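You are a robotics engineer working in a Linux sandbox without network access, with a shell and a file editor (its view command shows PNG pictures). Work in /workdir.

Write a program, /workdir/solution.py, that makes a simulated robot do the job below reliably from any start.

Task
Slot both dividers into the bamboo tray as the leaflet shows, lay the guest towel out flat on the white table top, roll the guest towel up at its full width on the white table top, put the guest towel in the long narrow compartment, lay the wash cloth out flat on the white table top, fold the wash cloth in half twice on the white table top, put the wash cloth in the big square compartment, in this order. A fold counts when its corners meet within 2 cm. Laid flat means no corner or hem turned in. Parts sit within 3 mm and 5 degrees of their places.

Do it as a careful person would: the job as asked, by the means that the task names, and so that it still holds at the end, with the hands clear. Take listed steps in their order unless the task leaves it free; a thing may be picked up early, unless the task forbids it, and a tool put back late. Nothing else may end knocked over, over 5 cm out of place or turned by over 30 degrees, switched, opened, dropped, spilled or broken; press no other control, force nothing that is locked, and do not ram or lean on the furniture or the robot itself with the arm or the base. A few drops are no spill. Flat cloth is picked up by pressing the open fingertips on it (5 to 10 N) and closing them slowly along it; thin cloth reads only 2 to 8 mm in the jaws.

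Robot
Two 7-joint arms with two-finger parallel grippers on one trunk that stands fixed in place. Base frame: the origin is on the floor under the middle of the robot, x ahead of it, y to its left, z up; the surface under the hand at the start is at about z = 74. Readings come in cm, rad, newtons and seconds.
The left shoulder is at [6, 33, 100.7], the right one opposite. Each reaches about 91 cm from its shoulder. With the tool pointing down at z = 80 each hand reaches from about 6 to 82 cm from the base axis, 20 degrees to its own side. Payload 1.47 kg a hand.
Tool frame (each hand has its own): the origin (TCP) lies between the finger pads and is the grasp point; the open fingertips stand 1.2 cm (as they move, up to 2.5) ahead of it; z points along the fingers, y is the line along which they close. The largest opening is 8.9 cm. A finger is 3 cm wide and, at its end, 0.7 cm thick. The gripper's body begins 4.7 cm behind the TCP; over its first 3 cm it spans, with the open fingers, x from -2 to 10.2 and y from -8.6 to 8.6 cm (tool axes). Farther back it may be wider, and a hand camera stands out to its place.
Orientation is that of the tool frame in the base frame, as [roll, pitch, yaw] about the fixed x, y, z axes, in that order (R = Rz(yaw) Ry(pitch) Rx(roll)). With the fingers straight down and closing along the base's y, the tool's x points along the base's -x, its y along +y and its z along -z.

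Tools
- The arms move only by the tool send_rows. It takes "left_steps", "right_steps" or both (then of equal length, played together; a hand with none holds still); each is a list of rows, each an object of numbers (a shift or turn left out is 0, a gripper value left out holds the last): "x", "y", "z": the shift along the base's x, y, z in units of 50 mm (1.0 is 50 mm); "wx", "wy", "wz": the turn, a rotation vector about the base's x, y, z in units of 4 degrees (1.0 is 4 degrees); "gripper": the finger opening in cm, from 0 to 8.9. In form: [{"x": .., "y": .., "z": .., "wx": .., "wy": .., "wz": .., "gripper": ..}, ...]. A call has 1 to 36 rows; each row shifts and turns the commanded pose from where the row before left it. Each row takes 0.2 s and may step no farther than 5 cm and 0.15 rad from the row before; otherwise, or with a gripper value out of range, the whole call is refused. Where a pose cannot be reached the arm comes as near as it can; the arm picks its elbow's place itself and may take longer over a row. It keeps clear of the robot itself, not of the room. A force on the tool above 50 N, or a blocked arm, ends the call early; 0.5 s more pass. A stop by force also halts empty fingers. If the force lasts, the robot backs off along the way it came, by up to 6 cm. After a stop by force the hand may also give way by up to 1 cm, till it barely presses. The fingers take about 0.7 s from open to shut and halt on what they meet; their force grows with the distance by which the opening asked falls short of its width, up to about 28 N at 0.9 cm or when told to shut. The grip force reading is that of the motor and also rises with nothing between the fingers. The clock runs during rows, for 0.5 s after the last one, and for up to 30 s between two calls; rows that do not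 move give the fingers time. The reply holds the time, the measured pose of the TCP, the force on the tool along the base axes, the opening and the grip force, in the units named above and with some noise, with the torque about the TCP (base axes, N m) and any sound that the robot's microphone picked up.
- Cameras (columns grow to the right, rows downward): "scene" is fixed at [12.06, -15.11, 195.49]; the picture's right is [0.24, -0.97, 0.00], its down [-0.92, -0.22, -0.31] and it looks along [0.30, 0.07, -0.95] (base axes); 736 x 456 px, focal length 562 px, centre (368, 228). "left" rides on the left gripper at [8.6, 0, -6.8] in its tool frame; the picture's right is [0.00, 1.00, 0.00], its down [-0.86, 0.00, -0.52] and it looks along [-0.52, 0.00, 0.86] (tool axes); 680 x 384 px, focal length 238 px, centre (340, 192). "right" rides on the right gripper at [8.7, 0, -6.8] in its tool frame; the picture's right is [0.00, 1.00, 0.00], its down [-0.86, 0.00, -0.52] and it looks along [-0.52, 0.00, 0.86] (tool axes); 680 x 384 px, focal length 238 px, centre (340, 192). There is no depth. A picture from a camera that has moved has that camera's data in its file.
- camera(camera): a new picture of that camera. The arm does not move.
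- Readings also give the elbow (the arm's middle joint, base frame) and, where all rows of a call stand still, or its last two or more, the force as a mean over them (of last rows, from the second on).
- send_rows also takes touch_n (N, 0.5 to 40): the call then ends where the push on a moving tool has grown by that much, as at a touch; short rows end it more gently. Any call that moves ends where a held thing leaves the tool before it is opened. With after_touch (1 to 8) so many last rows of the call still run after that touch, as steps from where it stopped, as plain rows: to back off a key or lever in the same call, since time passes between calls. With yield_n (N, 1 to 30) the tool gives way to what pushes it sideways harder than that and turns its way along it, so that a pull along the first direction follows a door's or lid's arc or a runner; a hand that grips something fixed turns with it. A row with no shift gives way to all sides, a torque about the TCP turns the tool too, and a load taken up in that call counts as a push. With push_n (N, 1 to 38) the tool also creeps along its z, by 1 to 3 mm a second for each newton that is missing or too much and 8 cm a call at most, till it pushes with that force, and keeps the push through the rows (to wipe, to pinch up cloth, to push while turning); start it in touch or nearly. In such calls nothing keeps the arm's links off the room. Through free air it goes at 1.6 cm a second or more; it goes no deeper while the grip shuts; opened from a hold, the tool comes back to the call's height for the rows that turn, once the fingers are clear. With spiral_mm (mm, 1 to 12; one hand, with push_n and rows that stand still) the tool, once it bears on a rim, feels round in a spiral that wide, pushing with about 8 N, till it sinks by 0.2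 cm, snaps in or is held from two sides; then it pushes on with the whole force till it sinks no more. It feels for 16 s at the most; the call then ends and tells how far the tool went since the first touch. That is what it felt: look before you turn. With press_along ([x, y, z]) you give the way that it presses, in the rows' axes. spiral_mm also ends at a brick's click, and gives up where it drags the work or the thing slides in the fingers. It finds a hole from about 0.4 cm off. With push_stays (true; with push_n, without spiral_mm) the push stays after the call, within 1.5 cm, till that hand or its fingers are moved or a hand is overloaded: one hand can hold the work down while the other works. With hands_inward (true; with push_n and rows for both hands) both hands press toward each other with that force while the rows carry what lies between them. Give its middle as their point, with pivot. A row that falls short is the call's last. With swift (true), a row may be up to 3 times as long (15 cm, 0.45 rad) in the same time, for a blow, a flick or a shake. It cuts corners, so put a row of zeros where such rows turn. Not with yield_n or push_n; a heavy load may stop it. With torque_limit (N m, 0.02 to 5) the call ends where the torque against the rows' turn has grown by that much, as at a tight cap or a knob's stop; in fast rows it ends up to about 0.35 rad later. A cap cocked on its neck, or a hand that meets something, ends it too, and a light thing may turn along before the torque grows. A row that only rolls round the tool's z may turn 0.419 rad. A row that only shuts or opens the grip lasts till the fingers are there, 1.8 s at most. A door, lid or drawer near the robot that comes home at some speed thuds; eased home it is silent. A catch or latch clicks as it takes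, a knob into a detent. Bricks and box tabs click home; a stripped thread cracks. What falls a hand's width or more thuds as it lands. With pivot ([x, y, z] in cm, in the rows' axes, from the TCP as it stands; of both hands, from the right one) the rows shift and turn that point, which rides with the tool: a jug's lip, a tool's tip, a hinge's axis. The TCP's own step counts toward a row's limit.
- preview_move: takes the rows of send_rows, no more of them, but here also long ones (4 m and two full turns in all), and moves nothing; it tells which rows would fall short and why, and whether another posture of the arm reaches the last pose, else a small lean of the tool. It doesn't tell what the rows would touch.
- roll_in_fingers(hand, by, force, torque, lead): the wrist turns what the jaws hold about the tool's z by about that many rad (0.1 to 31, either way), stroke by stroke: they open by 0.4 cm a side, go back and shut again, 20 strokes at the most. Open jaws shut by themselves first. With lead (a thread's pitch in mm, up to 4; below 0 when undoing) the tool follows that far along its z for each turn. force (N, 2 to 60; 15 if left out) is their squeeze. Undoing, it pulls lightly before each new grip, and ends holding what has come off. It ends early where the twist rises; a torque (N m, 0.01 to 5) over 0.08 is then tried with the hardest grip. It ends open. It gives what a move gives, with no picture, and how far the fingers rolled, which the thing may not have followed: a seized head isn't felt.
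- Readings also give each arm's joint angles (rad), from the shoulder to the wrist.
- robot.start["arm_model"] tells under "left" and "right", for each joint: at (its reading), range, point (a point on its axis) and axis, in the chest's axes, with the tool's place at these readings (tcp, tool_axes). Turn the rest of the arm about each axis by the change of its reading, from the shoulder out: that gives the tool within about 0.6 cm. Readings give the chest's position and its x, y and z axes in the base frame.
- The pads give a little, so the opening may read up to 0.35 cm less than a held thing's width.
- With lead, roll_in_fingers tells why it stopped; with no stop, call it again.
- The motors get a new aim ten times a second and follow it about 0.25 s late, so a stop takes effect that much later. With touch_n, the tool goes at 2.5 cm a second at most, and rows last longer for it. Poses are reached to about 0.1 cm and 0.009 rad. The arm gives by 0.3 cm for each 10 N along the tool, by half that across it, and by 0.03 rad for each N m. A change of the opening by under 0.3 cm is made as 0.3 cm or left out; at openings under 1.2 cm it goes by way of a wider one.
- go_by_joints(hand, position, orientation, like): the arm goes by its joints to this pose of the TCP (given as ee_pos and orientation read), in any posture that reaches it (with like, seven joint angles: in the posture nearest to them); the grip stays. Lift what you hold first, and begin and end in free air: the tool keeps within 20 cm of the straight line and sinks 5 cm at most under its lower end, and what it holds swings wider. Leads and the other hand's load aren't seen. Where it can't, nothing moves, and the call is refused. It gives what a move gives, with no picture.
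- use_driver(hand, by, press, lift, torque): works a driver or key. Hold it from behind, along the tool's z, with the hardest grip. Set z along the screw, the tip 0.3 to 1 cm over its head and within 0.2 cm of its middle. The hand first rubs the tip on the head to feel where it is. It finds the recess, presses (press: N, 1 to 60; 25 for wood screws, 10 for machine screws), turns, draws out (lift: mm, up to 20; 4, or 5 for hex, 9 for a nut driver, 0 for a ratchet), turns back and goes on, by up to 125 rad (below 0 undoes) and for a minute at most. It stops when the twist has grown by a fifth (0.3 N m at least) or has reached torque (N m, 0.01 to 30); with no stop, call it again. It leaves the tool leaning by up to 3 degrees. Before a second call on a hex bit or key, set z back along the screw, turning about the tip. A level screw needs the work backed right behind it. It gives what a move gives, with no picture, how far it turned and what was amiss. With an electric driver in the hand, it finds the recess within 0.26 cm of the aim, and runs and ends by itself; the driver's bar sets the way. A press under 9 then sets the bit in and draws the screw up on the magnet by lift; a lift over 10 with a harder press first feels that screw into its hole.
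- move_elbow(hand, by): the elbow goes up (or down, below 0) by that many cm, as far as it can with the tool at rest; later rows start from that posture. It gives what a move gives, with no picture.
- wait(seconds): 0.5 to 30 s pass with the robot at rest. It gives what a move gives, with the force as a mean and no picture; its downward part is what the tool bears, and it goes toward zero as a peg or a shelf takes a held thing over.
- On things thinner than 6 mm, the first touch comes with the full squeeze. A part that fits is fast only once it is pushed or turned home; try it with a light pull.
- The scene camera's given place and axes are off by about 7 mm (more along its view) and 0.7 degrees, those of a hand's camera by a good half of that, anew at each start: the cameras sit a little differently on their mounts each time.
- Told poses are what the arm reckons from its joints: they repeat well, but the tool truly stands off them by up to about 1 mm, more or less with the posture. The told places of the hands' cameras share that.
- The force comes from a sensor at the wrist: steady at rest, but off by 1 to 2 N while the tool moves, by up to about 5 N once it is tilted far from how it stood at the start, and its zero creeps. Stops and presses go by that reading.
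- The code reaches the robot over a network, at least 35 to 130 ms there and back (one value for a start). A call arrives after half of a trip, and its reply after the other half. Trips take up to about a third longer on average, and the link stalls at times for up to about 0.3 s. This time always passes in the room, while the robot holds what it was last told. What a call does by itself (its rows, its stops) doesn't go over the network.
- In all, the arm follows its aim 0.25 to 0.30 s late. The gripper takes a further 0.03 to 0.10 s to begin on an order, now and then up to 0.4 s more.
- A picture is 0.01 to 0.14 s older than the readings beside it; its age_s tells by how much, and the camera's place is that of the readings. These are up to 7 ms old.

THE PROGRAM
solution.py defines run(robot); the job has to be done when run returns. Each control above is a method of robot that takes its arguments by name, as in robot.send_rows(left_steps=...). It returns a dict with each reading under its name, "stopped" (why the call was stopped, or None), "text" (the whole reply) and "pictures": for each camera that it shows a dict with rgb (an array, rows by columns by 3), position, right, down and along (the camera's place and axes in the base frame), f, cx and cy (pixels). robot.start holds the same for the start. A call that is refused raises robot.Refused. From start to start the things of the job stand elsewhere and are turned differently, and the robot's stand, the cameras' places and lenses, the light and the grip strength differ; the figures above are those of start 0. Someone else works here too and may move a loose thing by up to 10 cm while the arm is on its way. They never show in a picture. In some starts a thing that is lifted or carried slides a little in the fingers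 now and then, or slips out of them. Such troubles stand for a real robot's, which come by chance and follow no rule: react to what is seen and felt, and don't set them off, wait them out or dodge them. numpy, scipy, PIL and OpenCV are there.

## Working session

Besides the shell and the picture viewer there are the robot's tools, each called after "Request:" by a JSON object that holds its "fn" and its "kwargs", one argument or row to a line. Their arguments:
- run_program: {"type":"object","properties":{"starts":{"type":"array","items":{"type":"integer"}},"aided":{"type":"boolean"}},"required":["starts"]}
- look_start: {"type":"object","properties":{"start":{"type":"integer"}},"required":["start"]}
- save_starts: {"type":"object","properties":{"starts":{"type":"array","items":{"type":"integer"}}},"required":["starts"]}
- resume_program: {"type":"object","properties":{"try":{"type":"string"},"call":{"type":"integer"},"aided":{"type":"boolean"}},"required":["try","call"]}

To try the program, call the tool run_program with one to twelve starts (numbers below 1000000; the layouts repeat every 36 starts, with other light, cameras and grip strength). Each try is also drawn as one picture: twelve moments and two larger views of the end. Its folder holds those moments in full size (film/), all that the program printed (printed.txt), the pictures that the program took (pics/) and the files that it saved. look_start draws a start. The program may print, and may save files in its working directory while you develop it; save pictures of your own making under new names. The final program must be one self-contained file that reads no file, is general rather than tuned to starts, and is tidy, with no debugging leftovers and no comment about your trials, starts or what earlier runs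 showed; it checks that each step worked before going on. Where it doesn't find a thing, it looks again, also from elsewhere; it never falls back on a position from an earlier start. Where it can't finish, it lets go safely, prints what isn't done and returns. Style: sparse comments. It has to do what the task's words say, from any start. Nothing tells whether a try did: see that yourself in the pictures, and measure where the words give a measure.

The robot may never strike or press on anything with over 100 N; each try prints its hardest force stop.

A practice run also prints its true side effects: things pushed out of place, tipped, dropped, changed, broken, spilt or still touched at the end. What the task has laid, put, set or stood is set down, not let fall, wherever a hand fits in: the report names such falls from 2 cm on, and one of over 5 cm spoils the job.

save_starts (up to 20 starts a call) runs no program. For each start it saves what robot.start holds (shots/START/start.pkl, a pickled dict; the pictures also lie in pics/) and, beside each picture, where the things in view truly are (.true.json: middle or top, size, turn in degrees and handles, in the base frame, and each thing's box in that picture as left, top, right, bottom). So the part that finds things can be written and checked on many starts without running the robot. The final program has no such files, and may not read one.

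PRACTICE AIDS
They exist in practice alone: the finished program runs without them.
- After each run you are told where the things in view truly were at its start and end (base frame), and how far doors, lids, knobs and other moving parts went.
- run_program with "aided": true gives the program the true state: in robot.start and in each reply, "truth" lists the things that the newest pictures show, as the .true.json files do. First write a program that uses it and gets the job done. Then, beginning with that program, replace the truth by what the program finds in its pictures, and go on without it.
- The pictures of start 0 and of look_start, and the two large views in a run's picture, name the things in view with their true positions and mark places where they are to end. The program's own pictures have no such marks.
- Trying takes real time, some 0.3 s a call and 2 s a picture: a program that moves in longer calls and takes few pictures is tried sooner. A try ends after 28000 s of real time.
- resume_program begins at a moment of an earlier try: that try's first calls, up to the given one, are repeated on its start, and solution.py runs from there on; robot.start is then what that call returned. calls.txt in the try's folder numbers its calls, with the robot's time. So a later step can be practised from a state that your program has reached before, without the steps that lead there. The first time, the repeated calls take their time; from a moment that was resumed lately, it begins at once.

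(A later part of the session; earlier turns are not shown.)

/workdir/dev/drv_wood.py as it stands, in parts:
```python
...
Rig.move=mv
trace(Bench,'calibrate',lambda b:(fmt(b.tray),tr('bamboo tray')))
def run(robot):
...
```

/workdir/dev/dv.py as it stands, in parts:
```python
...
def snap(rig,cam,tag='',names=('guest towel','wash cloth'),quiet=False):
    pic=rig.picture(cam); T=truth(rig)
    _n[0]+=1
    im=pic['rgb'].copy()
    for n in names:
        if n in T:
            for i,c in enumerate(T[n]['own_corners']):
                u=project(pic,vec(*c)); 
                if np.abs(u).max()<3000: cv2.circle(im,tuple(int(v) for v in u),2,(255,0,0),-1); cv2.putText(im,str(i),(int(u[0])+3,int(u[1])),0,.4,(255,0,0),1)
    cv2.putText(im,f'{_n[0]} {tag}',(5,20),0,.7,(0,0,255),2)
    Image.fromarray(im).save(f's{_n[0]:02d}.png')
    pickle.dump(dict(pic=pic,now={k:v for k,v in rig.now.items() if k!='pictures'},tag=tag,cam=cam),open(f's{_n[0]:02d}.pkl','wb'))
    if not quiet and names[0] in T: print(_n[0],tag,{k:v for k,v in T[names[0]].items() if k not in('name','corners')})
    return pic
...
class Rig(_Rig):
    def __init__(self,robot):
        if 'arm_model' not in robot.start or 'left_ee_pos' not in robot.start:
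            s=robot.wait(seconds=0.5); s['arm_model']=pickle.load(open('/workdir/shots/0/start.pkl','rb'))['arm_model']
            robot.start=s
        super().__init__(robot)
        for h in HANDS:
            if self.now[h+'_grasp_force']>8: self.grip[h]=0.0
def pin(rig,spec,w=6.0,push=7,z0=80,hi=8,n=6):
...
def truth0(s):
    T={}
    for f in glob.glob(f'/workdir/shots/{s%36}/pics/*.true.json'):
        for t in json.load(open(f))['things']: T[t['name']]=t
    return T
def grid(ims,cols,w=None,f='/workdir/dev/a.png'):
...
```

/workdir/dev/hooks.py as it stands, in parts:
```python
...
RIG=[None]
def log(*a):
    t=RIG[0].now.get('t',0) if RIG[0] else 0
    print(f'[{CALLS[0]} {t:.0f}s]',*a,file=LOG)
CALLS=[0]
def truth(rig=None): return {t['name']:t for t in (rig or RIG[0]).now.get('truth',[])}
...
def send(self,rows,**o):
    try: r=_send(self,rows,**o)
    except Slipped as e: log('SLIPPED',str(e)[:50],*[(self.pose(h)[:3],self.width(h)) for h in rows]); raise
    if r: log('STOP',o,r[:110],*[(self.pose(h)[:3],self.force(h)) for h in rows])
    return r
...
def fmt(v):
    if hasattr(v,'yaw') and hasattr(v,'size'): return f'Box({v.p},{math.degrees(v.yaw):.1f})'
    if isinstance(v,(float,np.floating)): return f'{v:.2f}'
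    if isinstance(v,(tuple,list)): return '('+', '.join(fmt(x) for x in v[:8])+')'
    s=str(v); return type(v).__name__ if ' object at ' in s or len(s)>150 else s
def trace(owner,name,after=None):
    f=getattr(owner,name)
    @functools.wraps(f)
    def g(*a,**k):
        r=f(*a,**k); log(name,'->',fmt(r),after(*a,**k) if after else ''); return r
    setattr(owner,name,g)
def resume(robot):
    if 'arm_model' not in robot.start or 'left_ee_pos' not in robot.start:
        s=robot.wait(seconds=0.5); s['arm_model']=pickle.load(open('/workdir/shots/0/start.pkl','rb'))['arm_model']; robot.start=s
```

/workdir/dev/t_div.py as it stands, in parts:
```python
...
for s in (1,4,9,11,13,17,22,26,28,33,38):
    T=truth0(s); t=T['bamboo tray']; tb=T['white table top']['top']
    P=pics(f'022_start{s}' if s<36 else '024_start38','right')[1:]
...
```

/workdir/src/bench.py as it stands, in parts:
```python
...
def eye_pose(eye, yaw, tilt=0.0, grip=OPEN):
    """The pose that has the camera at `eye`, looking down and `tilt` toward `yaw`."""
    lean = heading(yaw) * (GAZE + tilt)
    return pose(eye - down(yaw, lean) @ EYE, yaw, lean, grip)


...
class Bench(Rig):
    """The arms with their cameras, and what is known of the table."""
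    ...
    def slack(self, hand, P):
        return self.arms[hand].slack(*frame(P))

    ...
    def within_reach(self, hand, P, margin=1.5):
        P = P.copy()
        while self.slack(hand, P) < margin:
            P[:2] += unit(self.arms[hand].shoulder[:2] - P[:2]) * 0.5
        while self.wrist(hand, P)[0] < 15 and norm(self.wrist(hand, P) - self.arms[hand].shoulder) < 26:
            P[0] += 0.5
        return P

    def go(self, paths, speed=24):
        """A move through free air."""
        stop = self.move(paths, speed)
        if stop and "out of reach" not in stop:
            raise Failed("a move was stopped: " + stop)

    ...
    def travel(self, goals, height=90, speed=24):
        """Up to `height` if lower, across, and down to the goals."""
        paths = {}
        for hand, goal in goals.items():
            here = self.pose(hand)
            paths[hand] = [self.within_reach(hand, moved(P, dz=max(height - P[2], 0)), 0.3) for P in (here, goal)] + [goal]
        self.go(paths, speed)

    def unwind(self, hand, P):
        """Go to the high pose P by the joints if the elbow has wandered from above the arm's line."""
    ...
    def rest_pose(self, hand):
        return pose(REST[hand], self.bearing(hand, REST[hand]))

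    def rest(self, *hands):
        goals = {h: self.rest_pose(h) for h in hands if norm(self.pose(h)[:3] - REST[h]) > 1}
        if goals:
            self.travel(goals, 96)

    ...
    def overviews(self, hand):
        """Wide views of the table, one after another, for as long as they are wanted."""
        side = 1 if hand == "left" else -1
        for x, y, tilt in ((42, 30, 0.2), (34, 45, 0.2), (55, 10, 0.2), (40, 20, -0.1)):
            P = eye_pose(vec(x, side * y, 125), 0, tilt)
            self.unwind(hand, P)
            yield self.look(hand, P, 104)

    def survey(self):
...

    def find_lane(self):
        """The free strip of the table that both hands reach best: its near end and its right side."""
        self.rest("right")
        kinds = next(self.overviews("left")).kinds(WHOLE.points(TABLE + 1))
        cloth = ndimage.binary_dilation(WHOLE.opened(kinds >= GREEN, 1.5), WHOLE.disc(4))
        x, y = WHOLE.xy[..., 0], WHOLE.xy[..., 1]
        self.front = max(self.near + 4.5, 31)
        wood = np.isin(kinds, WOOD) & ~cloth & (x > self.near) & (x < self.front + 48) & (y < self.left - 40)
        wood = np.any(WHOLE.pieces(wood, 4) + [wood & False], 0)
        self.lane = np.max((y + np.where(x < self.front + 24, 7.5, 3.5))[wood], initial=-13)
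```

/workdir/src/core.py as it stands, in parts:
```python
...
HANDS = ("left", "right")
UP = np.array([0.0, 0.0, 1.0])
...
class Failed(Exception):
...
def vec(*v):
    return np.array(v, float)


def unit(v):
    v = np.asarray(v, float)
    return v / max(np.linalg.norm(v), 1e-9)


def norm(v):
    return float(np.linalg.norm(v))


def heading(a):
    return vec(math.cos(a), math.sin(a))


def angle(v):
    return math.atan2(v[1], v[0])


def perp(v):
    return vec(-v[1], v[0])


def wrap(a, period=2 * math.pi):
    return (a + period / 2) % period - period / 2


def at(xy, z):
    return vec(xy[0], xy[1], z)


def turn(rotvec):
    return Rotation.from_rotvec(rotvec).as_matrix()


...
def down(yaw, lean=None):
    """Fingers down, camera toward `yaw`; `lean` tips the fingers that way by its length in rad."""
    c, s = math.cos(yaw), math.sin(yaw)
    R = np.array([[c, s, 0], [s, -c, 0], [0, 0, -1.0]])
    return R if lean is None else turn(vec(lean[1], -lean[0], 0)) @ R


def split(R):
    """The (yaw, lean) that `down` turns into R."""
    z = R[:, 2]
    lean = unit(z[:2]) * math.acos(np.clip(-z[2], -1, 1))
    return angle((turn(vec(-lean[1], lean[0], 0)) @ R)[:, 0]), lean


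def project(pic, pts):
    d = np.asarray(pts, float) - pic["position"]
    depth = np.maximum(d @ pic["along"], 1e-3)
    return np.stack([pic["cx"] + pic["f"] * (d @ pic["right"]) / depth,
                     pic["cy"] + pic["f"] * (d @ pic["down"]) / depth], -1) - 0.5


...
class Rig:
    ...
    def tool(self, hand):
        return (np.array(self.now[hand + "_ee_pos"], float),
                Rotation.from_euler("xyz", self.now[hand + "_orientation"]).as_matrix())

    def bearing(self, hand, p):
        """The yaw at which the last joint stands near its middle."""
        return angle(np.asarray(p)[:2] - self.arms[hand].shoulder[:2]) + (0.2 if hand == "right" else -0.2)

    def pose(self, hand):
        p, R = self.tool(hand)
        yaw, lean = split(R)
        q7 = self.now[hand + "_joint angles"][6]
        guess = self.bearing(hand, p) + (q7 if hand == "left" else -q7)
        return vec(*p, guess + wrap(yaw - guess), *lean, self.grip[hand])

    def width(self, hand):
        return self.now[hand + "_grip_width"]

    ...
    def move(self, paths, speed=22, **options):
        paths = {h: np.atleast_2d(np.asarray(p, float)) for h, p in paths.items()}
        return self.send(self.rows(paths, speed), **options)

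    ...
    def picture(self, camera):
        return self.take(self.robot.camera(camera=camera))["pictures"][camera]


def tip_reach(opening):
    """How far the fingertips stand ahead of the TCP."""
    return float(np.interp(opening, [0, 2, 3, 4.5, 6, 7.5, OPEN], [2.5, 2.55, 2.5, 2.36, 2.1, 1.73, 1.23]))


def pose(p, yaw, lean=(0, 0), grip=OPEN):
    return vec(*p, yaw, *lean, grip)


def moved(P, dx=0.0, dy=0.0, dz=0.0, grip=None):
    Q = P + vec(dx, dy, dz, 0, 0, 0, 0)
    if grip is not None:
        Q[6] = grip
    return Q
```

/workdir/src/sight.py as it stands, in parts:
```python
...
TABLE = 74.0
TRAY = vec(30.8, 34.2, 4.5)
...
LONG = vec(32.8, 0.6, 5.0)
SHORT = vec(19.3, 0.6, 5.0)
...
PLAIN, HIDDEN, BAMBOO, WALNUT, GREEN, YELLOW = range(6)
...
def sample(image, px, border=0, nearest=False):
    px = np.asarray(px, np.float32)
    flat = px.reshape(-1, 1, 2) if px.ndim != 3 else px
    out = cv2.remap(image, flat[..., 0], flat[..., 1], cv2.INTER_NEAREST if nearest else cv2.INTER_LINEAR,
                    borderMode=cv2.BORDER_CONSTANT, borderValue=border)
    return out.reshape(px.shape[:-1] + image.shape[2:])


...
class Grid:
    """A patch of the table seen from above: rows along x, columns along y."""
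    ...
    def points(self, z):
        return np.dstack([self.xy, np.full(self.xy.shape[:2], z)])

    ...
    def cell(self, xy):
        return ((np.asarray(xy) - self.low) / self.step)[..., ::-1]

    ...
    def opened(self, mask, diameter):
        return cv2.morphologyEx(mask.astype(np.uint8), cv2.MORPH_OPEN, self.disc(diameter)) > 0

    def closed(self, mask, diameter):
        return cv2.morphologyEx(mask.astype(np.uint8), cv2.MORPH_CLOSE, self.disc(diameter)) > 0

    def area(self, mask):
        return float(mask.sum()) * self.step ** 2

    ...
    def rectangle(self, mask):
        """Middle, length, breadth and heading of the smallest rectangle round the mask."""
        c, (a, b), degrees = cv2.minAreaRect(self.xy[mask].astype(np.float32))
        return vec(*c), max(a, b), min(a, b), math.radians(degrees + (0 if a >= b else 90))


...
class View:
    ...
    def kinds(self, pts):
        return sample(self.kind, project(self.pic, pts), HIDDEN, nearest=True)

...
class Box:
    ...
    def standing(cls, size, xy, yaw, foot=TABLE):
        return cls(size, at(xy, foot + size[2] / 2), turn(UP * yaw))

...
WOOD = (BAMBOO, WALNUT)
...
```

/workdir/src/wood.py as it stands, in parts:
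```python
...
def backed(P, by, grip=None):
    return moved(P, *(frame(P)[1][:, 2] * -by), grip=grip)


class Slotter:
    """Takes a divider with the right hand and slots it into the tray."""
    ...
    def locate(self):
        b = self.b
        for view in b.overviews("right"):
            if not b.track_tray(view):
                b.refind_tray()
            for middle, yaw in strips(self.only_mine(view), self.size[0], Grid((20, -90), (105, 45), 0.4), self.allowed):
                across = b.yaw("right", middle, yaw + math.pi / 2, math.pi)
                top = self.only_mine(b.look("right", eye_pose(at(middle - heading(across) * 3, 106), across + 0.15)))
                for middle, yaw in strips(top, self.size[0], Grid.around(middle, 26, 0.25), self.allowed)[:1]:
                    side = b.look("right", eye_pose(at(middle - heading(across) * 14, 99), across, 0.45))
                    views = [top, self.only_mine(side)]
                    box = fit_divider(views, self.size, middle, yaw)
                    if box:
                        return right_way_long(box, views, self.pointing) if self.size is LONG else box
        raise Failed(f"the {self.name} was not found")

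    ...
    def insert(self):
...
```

View /workdir/dev/a.png

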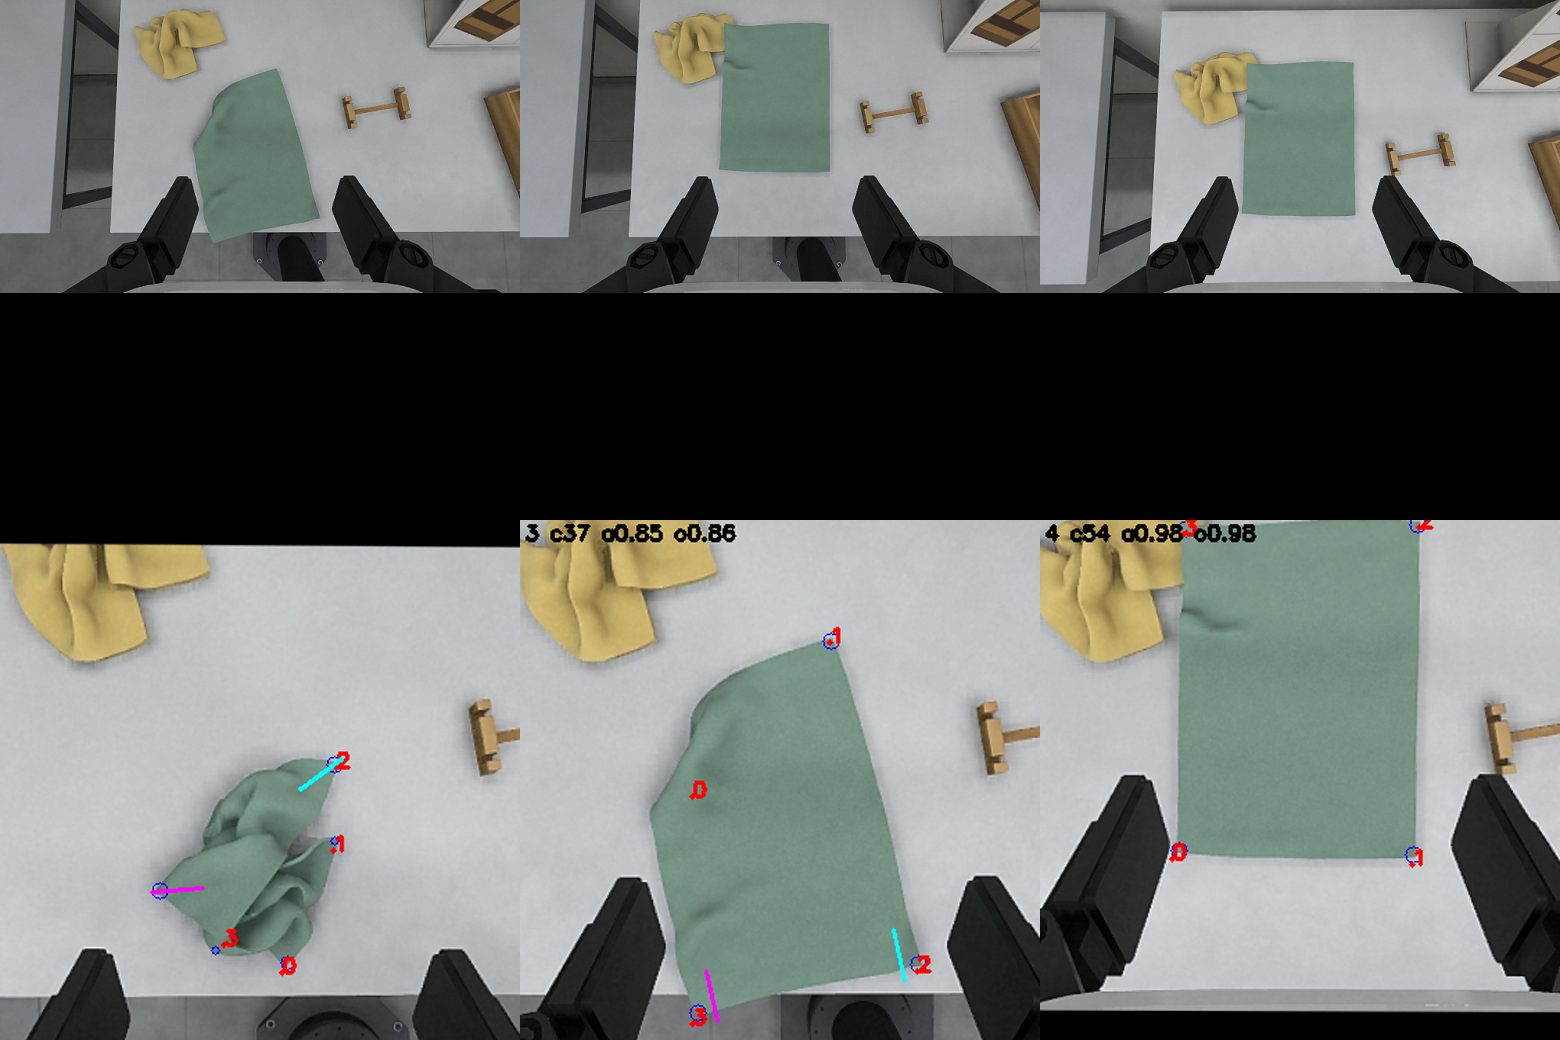

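```bash
cd /workdir; cp src/cloth.py dev/cloth_v1.py; cat > src/cloth.py <<'E'
from wood import *

# ---------------------------------------------------------------- cloth, as seen

LYING = TABLE + 0.35
AHEAD = vec(1, 0)


class Corner:
    def __init__(self, index, xy, sides, runs):
        self.index, self.xy, self.sides, self.runs = index, xy, sides, runs
        self.inward = unit(sides[0] + sides[1])
        self.angle = math.acos(np.clip(sides[0] @ sides[1], -1, 1))
        self.quality = math.exp(-((self.angle - 1.45) / 0.6) ** 2) * (0.4 + 0.06 * sum(min(r, 5) for r in runs))


class Track:
    """A line on the table: s runs along it and t to its left."""

    def __init__(self, origin, u, length=0.0, breadth=0.0):
        self.origin, self.u, self.v, self.length, self.breadth = origin, u, perp(u), length, breadth

    def point(self, s, t=0.0):
        return self.origin + self.u * s + self.v * t

    def local(self, xy):
        return (xy - self.origin) @ np.array([self.u, self.v]).T

    def s_at(self, x):
        return (x - self.origin[0]) / self.u[0]


class Shape:
    """The outline of a cloth on the table."""

    STEP = 0.25

    def __init__(self, grid, mask):
        self.grid, self.mask = grid, mask
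        self.area, self.middle = grid.area(mask), grid.xy[mask].mean(0)
        ring = max(cv2.findContours(mask.astype(np.uint8), cv2.RETR_EXTERNAL, cv2.CHAIN_APPROX_NONE)[0], key=len)[:, 0]
        ring = ndimage.gaussian_filter1d(grid.xy[ring[:, 1], ring[:, 0]], 1.5, axis=0, mode="wrap")
        ring = np.vstack([ring, ring[:1]])
        s = np.r_[0, np.cumsum(np.linalg.norm(np.diff(ring, axis=0), axis=1))]
        t = np.arange(0, s[-1], self.STEP)
        self.ring = np.stack([np.interp(t, s, ring[:, k]) for k in (0, 1)], 1)
        if cv2.contourArea(self.ring.astype(np.float32), True) < 0:
            self.ring = self.ring[::-1]
        self.corners = self.find_corners()

    @classmethod
    def of(cls, view, kind, z=LYING, grid=Grid((18, -90), (108, 85), 0.2)):
        mask = view.kinds(grid.points(z)) == kind
        pieces = grid.pieces(ndimage.binary_fill_holes(grid.opened(grid.closed(mask, 1.0), 0.6)), 30)
        return cls(grid, pieces[0]) if pieces else None

    def stretch(self, start, count):
        return self.ring[(start + np.sign(count) * np.arange(abs(count) + 1)) % len(self.ring)]

    def find_corners(self):
        ahead, behind = (np.roll(self.ring, k, 0) - self.ring for k in (-12, 12))
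        bend = (np.arctan2(behind[:, 1], behind[:, 0]) - np.arctan2(ahead[:, 1], ahead[:, 0])) % (2 * math.pi)
        corners = []
        for i in np.flatnonzero((bend < 2.3) & (bend == ndimage.minimum_filter1d(bend, 25, mode="wrap"))):
            sides, runs = [], []
            for way in (1, -1):
                line = self.stretch(i, way * 170)
                side = unit(line[14] - line[3])
                bent = [np.abs((line[3:k] - line[3]) @ perp(unit(line[k] - line[3]))).max() > 0.25 + 0.008 * k
                        for k in range(8, 170, 4)]
                sides.append(side)
                runs.append(1.0 + (bent + [True]).index(True))
            corners.append(Corner(i, self.ring[i], sides, runs))
        return corners

    def bulge(self, a, b):
        """How far the outline from corner a on to corner b strays from a straight line."""
        line = self.stretch(a.index, (b.index - a.index) % len(self.ring))
        return float(np.abs((line - a.xy) @ perp(unit(b.xy - a.xy))).max())

    def core(self):
        depth = ndimage.distance_transform_edt(self.mask)
        return self.grid.xy[np.unravel_index(depth.argmax(), depth.shape)]

    def track(self, about):
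        """The middle line of the rectangle that fits it best, running roughly along `about`."""
        yaw = self.grid.rectangle(self.mask)[3]
        axes = Track(self.middle, heading(angle(about) + wrap(yaw - angle(about), math.pi / 2)))
        low, high = np.percentile(axes.local(self.ring), (6, 94), axis=0)
        return Track(axes.point(low[0], (low[1] + high[1]) / 2), axes.u, *(high - low))

    def ends(self, track, t):
        """Where it begins and ends along the track at this side offset."""
        s, side = track.local(self.ring).T
        s = s[np.abs(side - t) < 1.5]
        middle = (s.min() + s.max()) / 2
        return float(np.median(s[s <= middle])), float(np.median(s[s >= middle]))

    def gaps(self, track):
        """How far the outline stays from each corner of its rectangle."""
        return [np.linalg.norm(self.ring - track.point(s, t * track.breadth), axis=1).min()
                for s in (0, track.length) for t in (-0.5, 0.5)]


# ---------------------------------------------------------------- cloth, as handled

class Pinch:
    """Where the jaws close on a cloth, and the line along which they do."""

    def __init__(self, xy, across, corner=None):
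        self.xy, self.across, self.corner = xy, across, corner


class Cloth:
    def __init__(self, bench, kind, size, name):
        self.b, self.kind, self.size, self.name = bench, kind, size, name
        self.place = self.view = self.line = None
        self.yaws = {}

    # -- looking

    def look(self):
        b = self.b
        for _ in range(4):
            if self.place is None:
                self.place = self.search()
            if self.place[0] < b.front + 25 and self.place[1] < b.lane + 25:
                hand, other, yaw = "right", "left", 1.4
            else:
                hand, other, yaw = "left", "right", 0.0
            P = b.within_reach(hand, eye_pose(at(self.place - heading(yaw) * 6, TABLE + 46), yaw, -0.1))
            b.travel({hand: P, other: b.rest_pose(other)}, 92)
            b.unwind(hand, P)
            self.view = b.look(hand, P)
            shape = Shape.of(self.view, self.kind)
            if shape and norm(shape.middle - self.place) < 8:
                self.place = shape.middle
                return shape
            self.place = shape.middle if shape else None
        raise Failed(f"the {self.name} was lost from sight")

    def search(self):
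        for hand, other in (HANDS, HANDS[::-1]):
            self.b.rest(other)
            for view in self.b.overviews(hand):
                shape = Shape.of(view, self.kind)
                if shape:
                    return shape.middle
        raise Failed(f"the {self.name} was not found")

    # -- fingertips

    def tip(self, hand):
        p, R = self.b.tool(hand)
        return p + R[:, 2] * tip_reach(self.b.grip[hand])

    def reaching(self, hand, tip, yaw, lean=(0, 0), grip=0, way=None, most=1.5):
        """The pose with the fingertips at `tip`, leaning along `way` as far as the reach demands."""
        b = self.b
        away = unit((tip - b.arms[hand].shoulder)[:2])
        way = away if way is None else way * np.sign(way @ away)
        poses = []
        for extra in np.arange(0, most, 0.03):
            tilt = np.asarray(lean) + way * extra
            poses.append(pose(tip - down(yaw, tilt)[:, 2] * tip_reach(grip), yaw, tilt, grip))
            if b.slack(hand, poses[-1]) > 1.2:
                break
        return max(poses, key=lambda P: b.slack(hand, P))

    def pinch_pose(self, hand, pinch, yaw, height=0.0, grip=6.0):
        return self.reaching(hand, at(pinch.xy, TABLE + height), yaw, grip=grip, way=perp(pinch.across), most=0.9)

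    def pinch(self, pinches, yaws, grip=6.0):
        """Down till the fingertips touch, and shut them along the cloth."""
        b = self.b
        b.travel({h: self.pinch_pose(h, p, yaws[h], 5, grip) for h, p in pinches.items()}, 90)
        for hand, pinch in pinches.items():
            b.move({hand: self.pinch_pose(hand, pinch, yaws[hand], -0.5, grip)}, touch_n=3)
        b.send({h: [{"gripper": float(g)} for g in (grip, *np.linspace(grip, 0, 7), 0)] for h in pinches}, push_n=6)
        self.yaws = dict(yaws)
        return self.holding(*pinches)

    def holding(self, *hands):
        return all(self.b.width(h) > 0.12 for h in hands)

    def release(self, hands, opening=5.0):
        b = self.b
        paths = {}
        for hand in hands:
            P = b.pose(hand)
            paths[hand] = [moved(P, grip=g) for g in (opening / 2, opening, opening)] + \
                [b.within_reach(hand, backed(P, 7, opening), 0.3)]
        b.go(paths, 14)

    def stroke(self, track, spots, stations, speed):
        """Take the fingertips through stations (s, height, lean, opening), each hand offset by its (s, t)."""
        self.b.go({h: [self.reaching(h, at(track.point(s + ds, t), TABLE + z), self.yaws[h], track.u * lean, grip,
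                                     track.v, 0.5) for s, z, lean, grip in stations]
                   for h, (ds, t) in spots.items()}, speed)

    def outward(self, track, spots):
        """Yaws that close the jaws along the track, with the cameras away from each other."""
        return {h: self.b.yaw(h, track.point(*spot), angle(track.v * spot[1]) if len(spots) > 1 else angle(track.v),
                              2 * math.pi / (3 - len(spots))) for h, spot in spots.items()}

    def pinch_hem(self, track, spots, grip=4.0):
        return self.pinch({h: Pinch(track.point(*spot), track.u) for h, spot in spots.items()},
                          self.outward(track, spots), grip)

    def slide(self, shape, goal, swing=0.0):
        """Draw the heap across the table with the left hand, turning it by `swing`."""
        b = self.b
        spot = shape.core()
        yaw = b.bearing("left", spot) + 0.2
        if self.pinch({"left": Pinch(spot, perp(heading(yaw)))}, {"left": yaw}):
            end = goal + (turn(UP * swing) @ at(spot - shape.middle, 0))[:2]
            b.go({"left": [self.reaching("left", at(spot + (end - spot) * t, TABLE + 1.5), yaw + swing * t)
                           for t in np.linspace(0, 1, 6)]}, 12)
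            self.place = goal
        self.release(["left"])

    def park(self):
        """Out of the lane, lengthwise along the table's left edge."""
        b = self.b
        for _ in range(4):
            shape = self.look()
            if shape.ring[:, 1].min() > min(b.lane + 33, b.left - 21) and shape.ring[:, 0].min() > b.near + 22:
                return
            _, length, breadth, yaw = shape.grid.rectangle(shape.mask)
            self.slide(shape, vec(min(b.near + 44, 78), min(b.left - breadth / 2, b.lane + 48)), wrap(-yaw, math.pi))

    # -- laying flat

    def grips(self, shape):
        """Ways to take the cloth by two corners, the most promising first."""
        b, options = self.b, []
        for first in shape.corners:
            for second in shape.corners:
                span = norm(second.xy - first.xy)
                if not 13 < span < self.size[1] + 2.5:
                    continue
                along = unit(second.xy - first.xy)
                score = first.quality + second.quality + 0.01 * span
                if shape.bulge(first, second) < 1.5 and span > 0.8 * self.size[0]:
                    inward = perp(along)
                    pinches = [Pinch(c.xy + inward * 1.5 + along * s * 2.0, inward, c) for c, s in ((first, 1), (second, -1))]
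                    score += 1.5 * (abs(span - self.size[0]) < 3) + 0.7 * (abs(span - self.size[1]) < 3)
                else:
                    pinches = [Pinch(c.xy + c.inward * 2.0, c.inward, c) for c in (first, second)]
                for order in (pinches, pinches[::-1]):
                    swing = wrap(math.pi / 2 - angle(order[0].xy - order[1].xy))
                    if abs(swing) > 1.65:
                        continue
                    yaws = [self.camera_side(h, p, other, swing) for h, p, other in zip(HANDS, order, order[::-1])]
                    poses = [self.pinch_pose(h, p, y, 5) for h, p, y in zip(HANDS, order, yaws)]
                    lean = max(norm(P[4:6]) + (b.slack(h, P) < 0.5) for h, P in zip(HANDS, poses))
                    options.append((score - 0.15 * abs(swing) - lean - 0.5 * (lean > 0.5), lean,
                                    dict(zip(HANDS, order)), dict(zip(HANDS, yaws))))
        return sorted(options, key=lambda o: -o[0])

    def camera_side(self, hand, pinch, other, swing):
        """Of the two yaws that close along the pinch's line, the one that keeps the camera outward."""
        b = self.b

        def cost(yaw):
            twist = max(abs(yaw - b.bearing(hand, pinch.xy)), abs(yaw + swing - b.bearing(hand, vec(50, 15))))
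            return heading(yaw) @ unit(other.xy - pinch.xy) + 5 * max(twist - 2.4, 0)

        return min((b.yaw(hand, pinch.xy, angle(pinch.across) + s * math.pi / 2) for s in (1, -1)), key=cost)

    def take(self, pinches, yaws):
        self.pinch(pinches, yaws)
        self.line = math.pi / 2 + wrap(angle(self.tip("left") - self.tip("right")) - math.pi / 2)
        self.b.go({h: self.reaching(h, self.tip(h) + UP * 4, yaws[h]) for h in HANDS}, 10)
        return self.holding(*HANDS)

    def span(self):
        return norm((self.tip("left") - self.tip("right"))[:2])

    def carry(self, stations, span=None, speed=16):
        """Move both held corners, side by side, so that the point between them passes these (x, y, height)."""
        state = vec(*(self.tip("left") + self.tip("right")) / 2, self.span(), self.line)
        paths = {h: [] for h in HANDS}
        for x, y, z in stations:
            goal = vec(x, y, TABLE + z, span or state[3], math.pi / 2)
            count = int(max(norm((goal - state)[:3]) / 6, abs(goal[4] - state[4]) / 0.25)) + 1
            for s in np.linspace(state, goal, count + 1)[1:]:
                for hand, side in zip(HANDS, (0.5, -0.5)):
                    tip = s[:3] + at(heading(s[4]), 0) * side * s[3]
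                    paths[hand].append(self.reaching(hand, tip, self.yaws[hand] + s[4] - self.line))
            state = goal
        self.yaws = {h: yaw + math.pi / 2 - self.line for h, yaw in self.yaws.items()}
        self.line = math.pi / 2
        self.b.go(paths, speed)

    def pull_taut(self, most):
        b = self.b
        out = at(unit((self.tip("left") - self.tip("right"))[:2]), 0) * max(most - self.span(), 0.2) / 2
        b.move({"left": moved(b.pose("left"), *out), "right": moved(b.pose("right"), *-out)}, 5, touch_n=3)
        return self.span() - 0.4

    def lay(self, span, toward):
        b = self.b
        y = b.lane + max(span + 4, self.size[0]) / 2
        drop = min(self.size.prod() / (span + 4), self.size[1]) - 3
        if toward:
            end = b.front + 3
            self.carry([(end + drop + 2, y, drop + 5)], span)
            self.carry([(end + 4, y, 3), (end, y, 0.9)], span, 12)
        else:
            end = b.front + drop
            self.carry([(b.front - 3, y, drop + 5)], span)
            self.carry([(end - 3, y, 3.5), (end, y, 1.5)], span, 12)
        self.release(HANDS)
        self.place = vec(b.front + drop / 2 + 1, y)

    def is_flat(self, shape):
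        track = shape.track(AHEAD)
        return (shape.area > 0.955 * self.size.prod() and max(shape.gaps(track)) < 1.5
                and np.abs(vec(track.breadth, track.length) - self.size).max() < 1.6)

    def well_placed(self, shape):
        b, track = self.b, shape.track(AHEAD)
        margin = shape.ring + (shape.ring - shape.middle) * 0.06
        return (abs(track.u[1]) < 0.22 and shape.ring[:, 0].min() > b.near + 1.2 and track.origin[0] < b.front + 10
                and abs(shape.middle[1] - b.lane - 15) < 6
                and np.isin(self.view.kinds(np.insert(margin, 2, LYING, 1)), (*WOOD, GREEN + YELLOW - self.kind)).mean() < 0.01)

    def flatten(self):
        b = self.b
        toward = False
        for _ in range(8):
            shape = self.look()
            if self.is_flat(shape) and self.well_placed(shape):
                return shape
            options = self.grips(shape)
            home = vec(b.front + 13, b.lane + 16)
            if not options or options[0][1] > 0.5:
                self.slide(shape, home)
                continue
            if not self.take(*options[0][2:]):
                self.release(HANDS)
                continue
            if self.size[0] == self.size[1]:
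                self.carry([(*home, 3)])
                self.place = home
                if self.pull_taut(self.size[1] + 2) > self.size[1]:
                    self.carry([(*home, 1)])
                    self.release(HANDS)
                    continue
            self.carry([(*home + vec(0, 3), self.size[1])])
            span = self.pull_taut(norm(self.size) + 2)
            toward = not toward and abs(span - self.size[0] + 4.5) < 3
            self.lay(span, toward)
        raise Failed(f"the {self.name} does not lie flat")
E
cat > src/towel.py <<'E'
from cloth import *

# ---------------------------------------------------------------- the guest towel

NOSE = 43.0  # the x at which the roll is kept while it grows
SPREAD = {"left": 8.0, "right": -8.0}


class Towel(Cloth):
    FLAP, TILT = 5.4, 0.6

    def __init__(self, bench):
        super().__init__(bench, GREEN, vec(27.3, 39.4), "guest towel")

    def turn_hem(self, shape):
        """The first turn: the near hem over onto the towel."""
        track = shape.track(AHEAD)
        spots = {h: (shape.ends(track, t)[0] + 1.0, t) for h, t in SPREAD.items()}
        if self.pinch_hem(track, spots):
            spots = {h: (0, t) for h, t in SPREAD.items()}
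            s = min(track.s_at(max(self.b.near + 2.5, NOSE - 6)), 0)
            k = self.FLAP / 6
            self.stroke(track, spots, [(1, 0.8, 0, 0), (s + 1, 0.8, 0, 0)], 10)
            self.stroke(track, spots, [(s + 3.4 * k, 2.5, 0, 0), (s + 6.4 * k, 4 * k, -0.3, 0),
                                       (s + 9.4 * k, 3.5 * k, -self.TILT, 0), (s + 11.4 * k, 1.7, -self.TILT, 0)], 8)
            self.let_go(track, spots, s + 11.4 * k, 1.7, -self.TILT, 1.5)
            self.place = track.point(s + 22)
        else:
            self.release(HANDS)

    def let_go(self, track, spots, s, z, lean, opening):
        """Open a little and draw the fingers out from under the layer they held."""
        out = -np.sign(lean)
        self.stroke(track, spots, [(s, z, lean, opening)] * 2 + [(s + 2.2 * out, z + 0.6, lean, opening)], 6)
        self.stroke(track, spots, [(s + 3.5 * out, z + 2, lean / 2, opening), (s + 3 * out, 8, 0, 3)], 12)

    def flip(self, track, noses, height, opening, radius):
        """Half a turn more: take the roll's near side and bring it over to the far side."""
        lean, thick = 0.44, height * 0.53
        spots = {h: (noses[h], t) for h, t in SPREAD.items()}
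        self.yaws = self.outward(track, spots)

        def jaws(s, z, gap, grip):
            return s + gap / 2 * math.cos(lean), z + gap / 2 * math.sin(lean), lean, grip

        self.b.travel({h: self.reaching(h, at(track.point(*spot), TABLE + 9), self.yaws[h], track.u * lean, opening)
                       for h, spot in spots.items()}, 90)
        stations = [jaws(s, z, opening, opening) for s, z in ((-1.5, 6), (-1, 0.4), (-0.1, 0.4))]
        for grip in np.linspace(opening, 0, 9)[1:]:
            gap = max(grip, thick)
            stations.append(jaws((opening - gap) * 0.3 - 0.1, max(0.4, 0.1 + 0.8 * thick - gap * math.sin(lean)), gap, grip))
        self.stroke(track, spots, stations + stations[-1:] * 2, 15)
        if not self.holding(*HANDS):
            return self.release(HANDS)
        spots = {h: (0, t) for h, t in SPREAD.items()}
        nose = np.mean(list(noses.values()))
        pivot = min(track.s_at(NOSE - 1.3), nose + 3)
        end = (pivot + radius + 0.5, 1.3 + 0.4 * thick, -self.TILT)
        self.stroke(track, spots, [(0.7 * nose + 0.3 * pivot - 0.9, 0.6 + 0.7 * radius, 0.17, 0), (pivot, 0.8 + radius, -0.26, 0),
                                   (pivot + 0.7 * radius, 1 + 0.7 * radius, -0.85 * self.TILT, 0), (*end, 0)], 8)
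        self.let_go(track, spots, *end, thick + 0.6)
        self.place = track.point(pivot + track.length / 2 - 3)

    def wrap_tail(self, track, noses, hems, width, height):
        """Bring the last of the towel up and over the roll."""
        spots = {h: (hems[h] - 1.0, t) for h, t in SPREAD.items()}
        if not self.pinch_hem(track, spots):
            return self.release(HANDS)
        nose, r = np.mean(list(noses.values())), height / 2 + 0.3
        far, near = nose + width - height / 2, nose + height / 2
        free = np.mean(list(hems.values())) - 2.2 - far
        stations = []
        for a in np.linspace(0.35, 3 * math.pi / 2, 14):
            centre, left = (far, free - r * a) if a <= math.pi else (near, free - r * a - (far - near))
            if left < 0:
                break
            s, z = vec(centre, r) + heading(a - math.pi / 2) * r + heading(a) * left
            stations.append((s, max(z + 0.6 * (a > 2), 2.0), self.TILT * min(a / math.pi, 1) ** 2, 0))
        spots = {h: (0, t) for h, t in SPREAD.items()}
        self.stroke(track, spots, stations, 9)
        self.let_go(track, spots, *stations[-1][:3], 1.8)
        self.place = track.point(nose + 3)

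    def measure(self, height, about):
        shape = self.look()
        track = shape.track(about)
        raised = Shape.of(self.view, self.kind, TABLE + height / 2 + 0.2)
        return (track, {h: raised.ends(track, t)[0] for h, t in SPREAD.items()},
                {h: shape.ends(track, t)[1] for h, t in SPREAD.items()})

    def roll(self, shape):
        self.turn_hem(shape)
        about = AHEAD
        for height, opening, radius in ((1.5, 4, self.FLAP - 0.6), (2.2, 4.5, self.FLAP - 0.6), (2.9, 5, self.FLAP - 1.0)):
            track, noses, hems = self.measure(height, about)
            self.flip(track, noses, height, opening, radius)
        track, noses, hems = self.measure(3.6, about)
        self.wrap_tail(track, noses, hems, self.FLAP + 0.5, 3.6)
E
python3 - <<'E'
import re
p='/workdir/src/bench.py'; s=open(p).read()
s=s.replace("self.front = max(self.near + 4.5, 31)","self.front = max(self.near + 4.5, 37)")
s=s.replace("np.where(x < self.front + 24, 7.5, 3.5)","np.where(x < self.front + 20, 6.0, 3.5)")
open(p,'w').write(s)
E
cat > dev/clothlog.py <<'E'
from hooks import *
from towel import *
import cloth, os
from PIL import Image
START=int(os.getcwd().split('start')[-1]) if 'start' in os.getcwd() else 0
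def T(c): return truth().get(c.name)
N=[0]
def label(c,xy):
    t=c.true
    if not t: return '?'
    d=[norm(vec(*k[:2])-xy) for k in t['own_corners']]; i=int(np.argmin(d))
    return f'{i}@{d[i]:.1f}' if d[i]<4 else '-'
def draw(c,shape,extra=None):
    m=shape.middle; g=Grid(m-27,m+27,0.18)
    im=sample(c.view.pic['rgb'],project(c.view.pic,g.points(LYING))); im=np.clip(im*(200/np.percentile(im,85)),0,255).astype(np.uint8)[::-1,::-1].copy()
    def uv(p): q=g.cell(p[:2]); return (int(im.shape[1]-q[0]),int(im.shape[0]-q[1]))
    for k in shape.corners: cv2.circle(im,uv(k.xy),int(2+5*k.quality),(0,0,255),1)
    if c.true:
        for i,k in enumerate(c.true['own_corners']): cv2.putText(im,str(i),uv(vec(*k)),0,.5,(255,0,0),1); cv2.circle(im,uv(vec(*k)),2,(255,0,0),-1)
    for h,p in (extra or {}).items(): cv2.line(im,uv(p.xy-p.across*3),uv(p.xy+p.across*3),(255,0,255) if h=='left' else (0,255,255),2)
    cv2.putText(im,f'{N[0]} c{c.at_call} a{shape.area/c.size[0]/c.size[1]:.2f} o{c.true and c.true.get("lies_open")}',(3,14),0,.5,(0,0,0),2)
    Image.fromarray(im).save(f'v{N[0]:02d}{c.name[0]}.png')
_look=Cloth.look
def look(c,*a,**k):
    s=_look(c,*a,**k); c.true=T(c); c.shape=s; N[0]+=1; c.at_call=CALLS[0]; draw(c,s)
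    pickle.dump(dict(pic=c.view.pic,true=c.true,white=c.b.white,kind=c.kind,front=c.b.front,lane=c.b.lane),open(f'v{N[0]:02d}.pkl','wb'))
    t=s.track(AHEAD)
    log('look',N[0],c.name[0],f'a{s.area/c.size.prod():.2f}',c.true and c.true.get('lies_open'),f'o{t.origin.round(1)} {math.degrees(angle(t.u)):.0f}d {t.length:.1f}x{t.breadth:.1f} gap{max(s.gaps(t)):.1f}',c.true and c.true.get('top_z')); return s
Cloth.look=look
_pinch=Cloth.pinch
def pinch(c,p,y,*a):
    draw(c,c.shape,p); r=_pinch(c,p,y,*a); log('pinch',[(label(c,p[h].corner.xy) if p[h].corner else h[0],c.b.width(h),round(norm(c.b.pose(h)[4:6]),2)) for h in p]); return r
Cloth.pinch=pinch
W=lambda c,*a:(fmt(a),[c.b.width(h) for h in HANDS])
trace(Cloth,'pull_taut',W); trace(Cloth,'lay',W); trace(Bench,'find_lane',lambda b:fmt((b.near,b.left,b.front,b.lane)))
_holding=Cloth.holding
def holding(c,*h): r=_holding(c,*h); c.widths=[c.b.width(k) for k in h]; return r
Cloth.holding=holding
M=[0]
def profile(c,track,tag='',s=3.0):
    """side view of the roll's left end"""
    b=c.b; end=track.point(s,track.breadth/2); yaw=angle(track.v)
    b.rest('right')
    b.travel({'left':pose(at(end+track.v*5,85),yaw,-track.v*.3)},92); b.go({'left':pose(at(end+track.v*4.7,80.5),yaw,-track.v*.45)})
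    pic=b.picture('left'); M[0]+=1; k=16
    S,Z=np.meshgrid(np.arange(-9,15,1/k),np.arange(82,73,-1/k)); P=np.dstack([end[0]+S*track.u[0],end[1]+S*track.u[1],Z])
    im=sample(pic['rgb'],project(pic,P)); im=np.clip(im*(215/np.percentile(im,90)),0,255).astype(np.uint8)
    for x in range(0,24): cv2.line(im,(x*k,9*k-(10 if x%5==1 else 4)),(x*k,9*k),(255,0,0),1)
    cv2.putText(im,f'{M[0]} {tag}',(5,16),0,.5,(0,0,255),2); Image.fromarray(im).save(f'p{M[0]:02d}.png')
    b.go({'left':pose(at(end+track.v*5,88),yaw,-track.v*.3)})
def prepared(robot,calibrate=False):
    resume(robot); b=Bench(robot); RIG[0]=b
    from dv import truth0
    t=truth0(START); tb=t['white table top']['top']; b.near,b.left=tb[0]-35.2,tb[1]+70.3
    b.tray=Box.standing(TRAY,t['bamboo tray']['centre'],math.radians(t['bamboo tray']['yaw']))
    for h in HANDS:
        if b.now[h+'_grasp_force']>8: b.grip[h]=0.0
    return b
E
sed -i 's/    if r: log(.STOP.,o,r\[:110\]/    if r and not ("touch_n" in o and "as much as was asked" in r): log("STOP",o,r[:110]/' dev/hooks.py; grep -n STOP dev/hooks.py
cat > solution.py <<'E'
import sys; sys.path[:0]=['/workdir/dev']
from clothlog import *
_m=Towel.measure
def measure(c,*a):
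    r=_m(c,*a); log('measure',fmt(list(r[1].values())),fmt(list(r[2].values())),c.widths); return r
Towel.measure=measure
def run(robot):
    b=Bench(robot); RIG[0]=b
    try:
        b.survey()
        for size,name in ((LONG,'long divider'),(SHORT,'short divider')): Slotter(b,size,name).run()
        log('wood done'); b.find_lane()
        towel,wash=Towel(b),Cloth(b,YELLOW,vec(26,26),'wash cloth')
        wash.park()
        shape=towel.flatten(); log('FLAT')
        towel.roll(shape); t=towel.look().track(AHEAD); profile(towel,t,'end'); print('OK')
    except (Failed,Slipped) as e: print('FAILED',e); log('FAILED',e)
E
cd /tmp && python3 -c "
import sys; sys.path.insert(0,'/workdir'); import solution"
```

```text
25:    if r and not ("touch_n" in o and "as much as was asked" in r): log("STOP",o,r[:110],*[(self.pose(h)[:3],self.force(h)) for h in rows])
```

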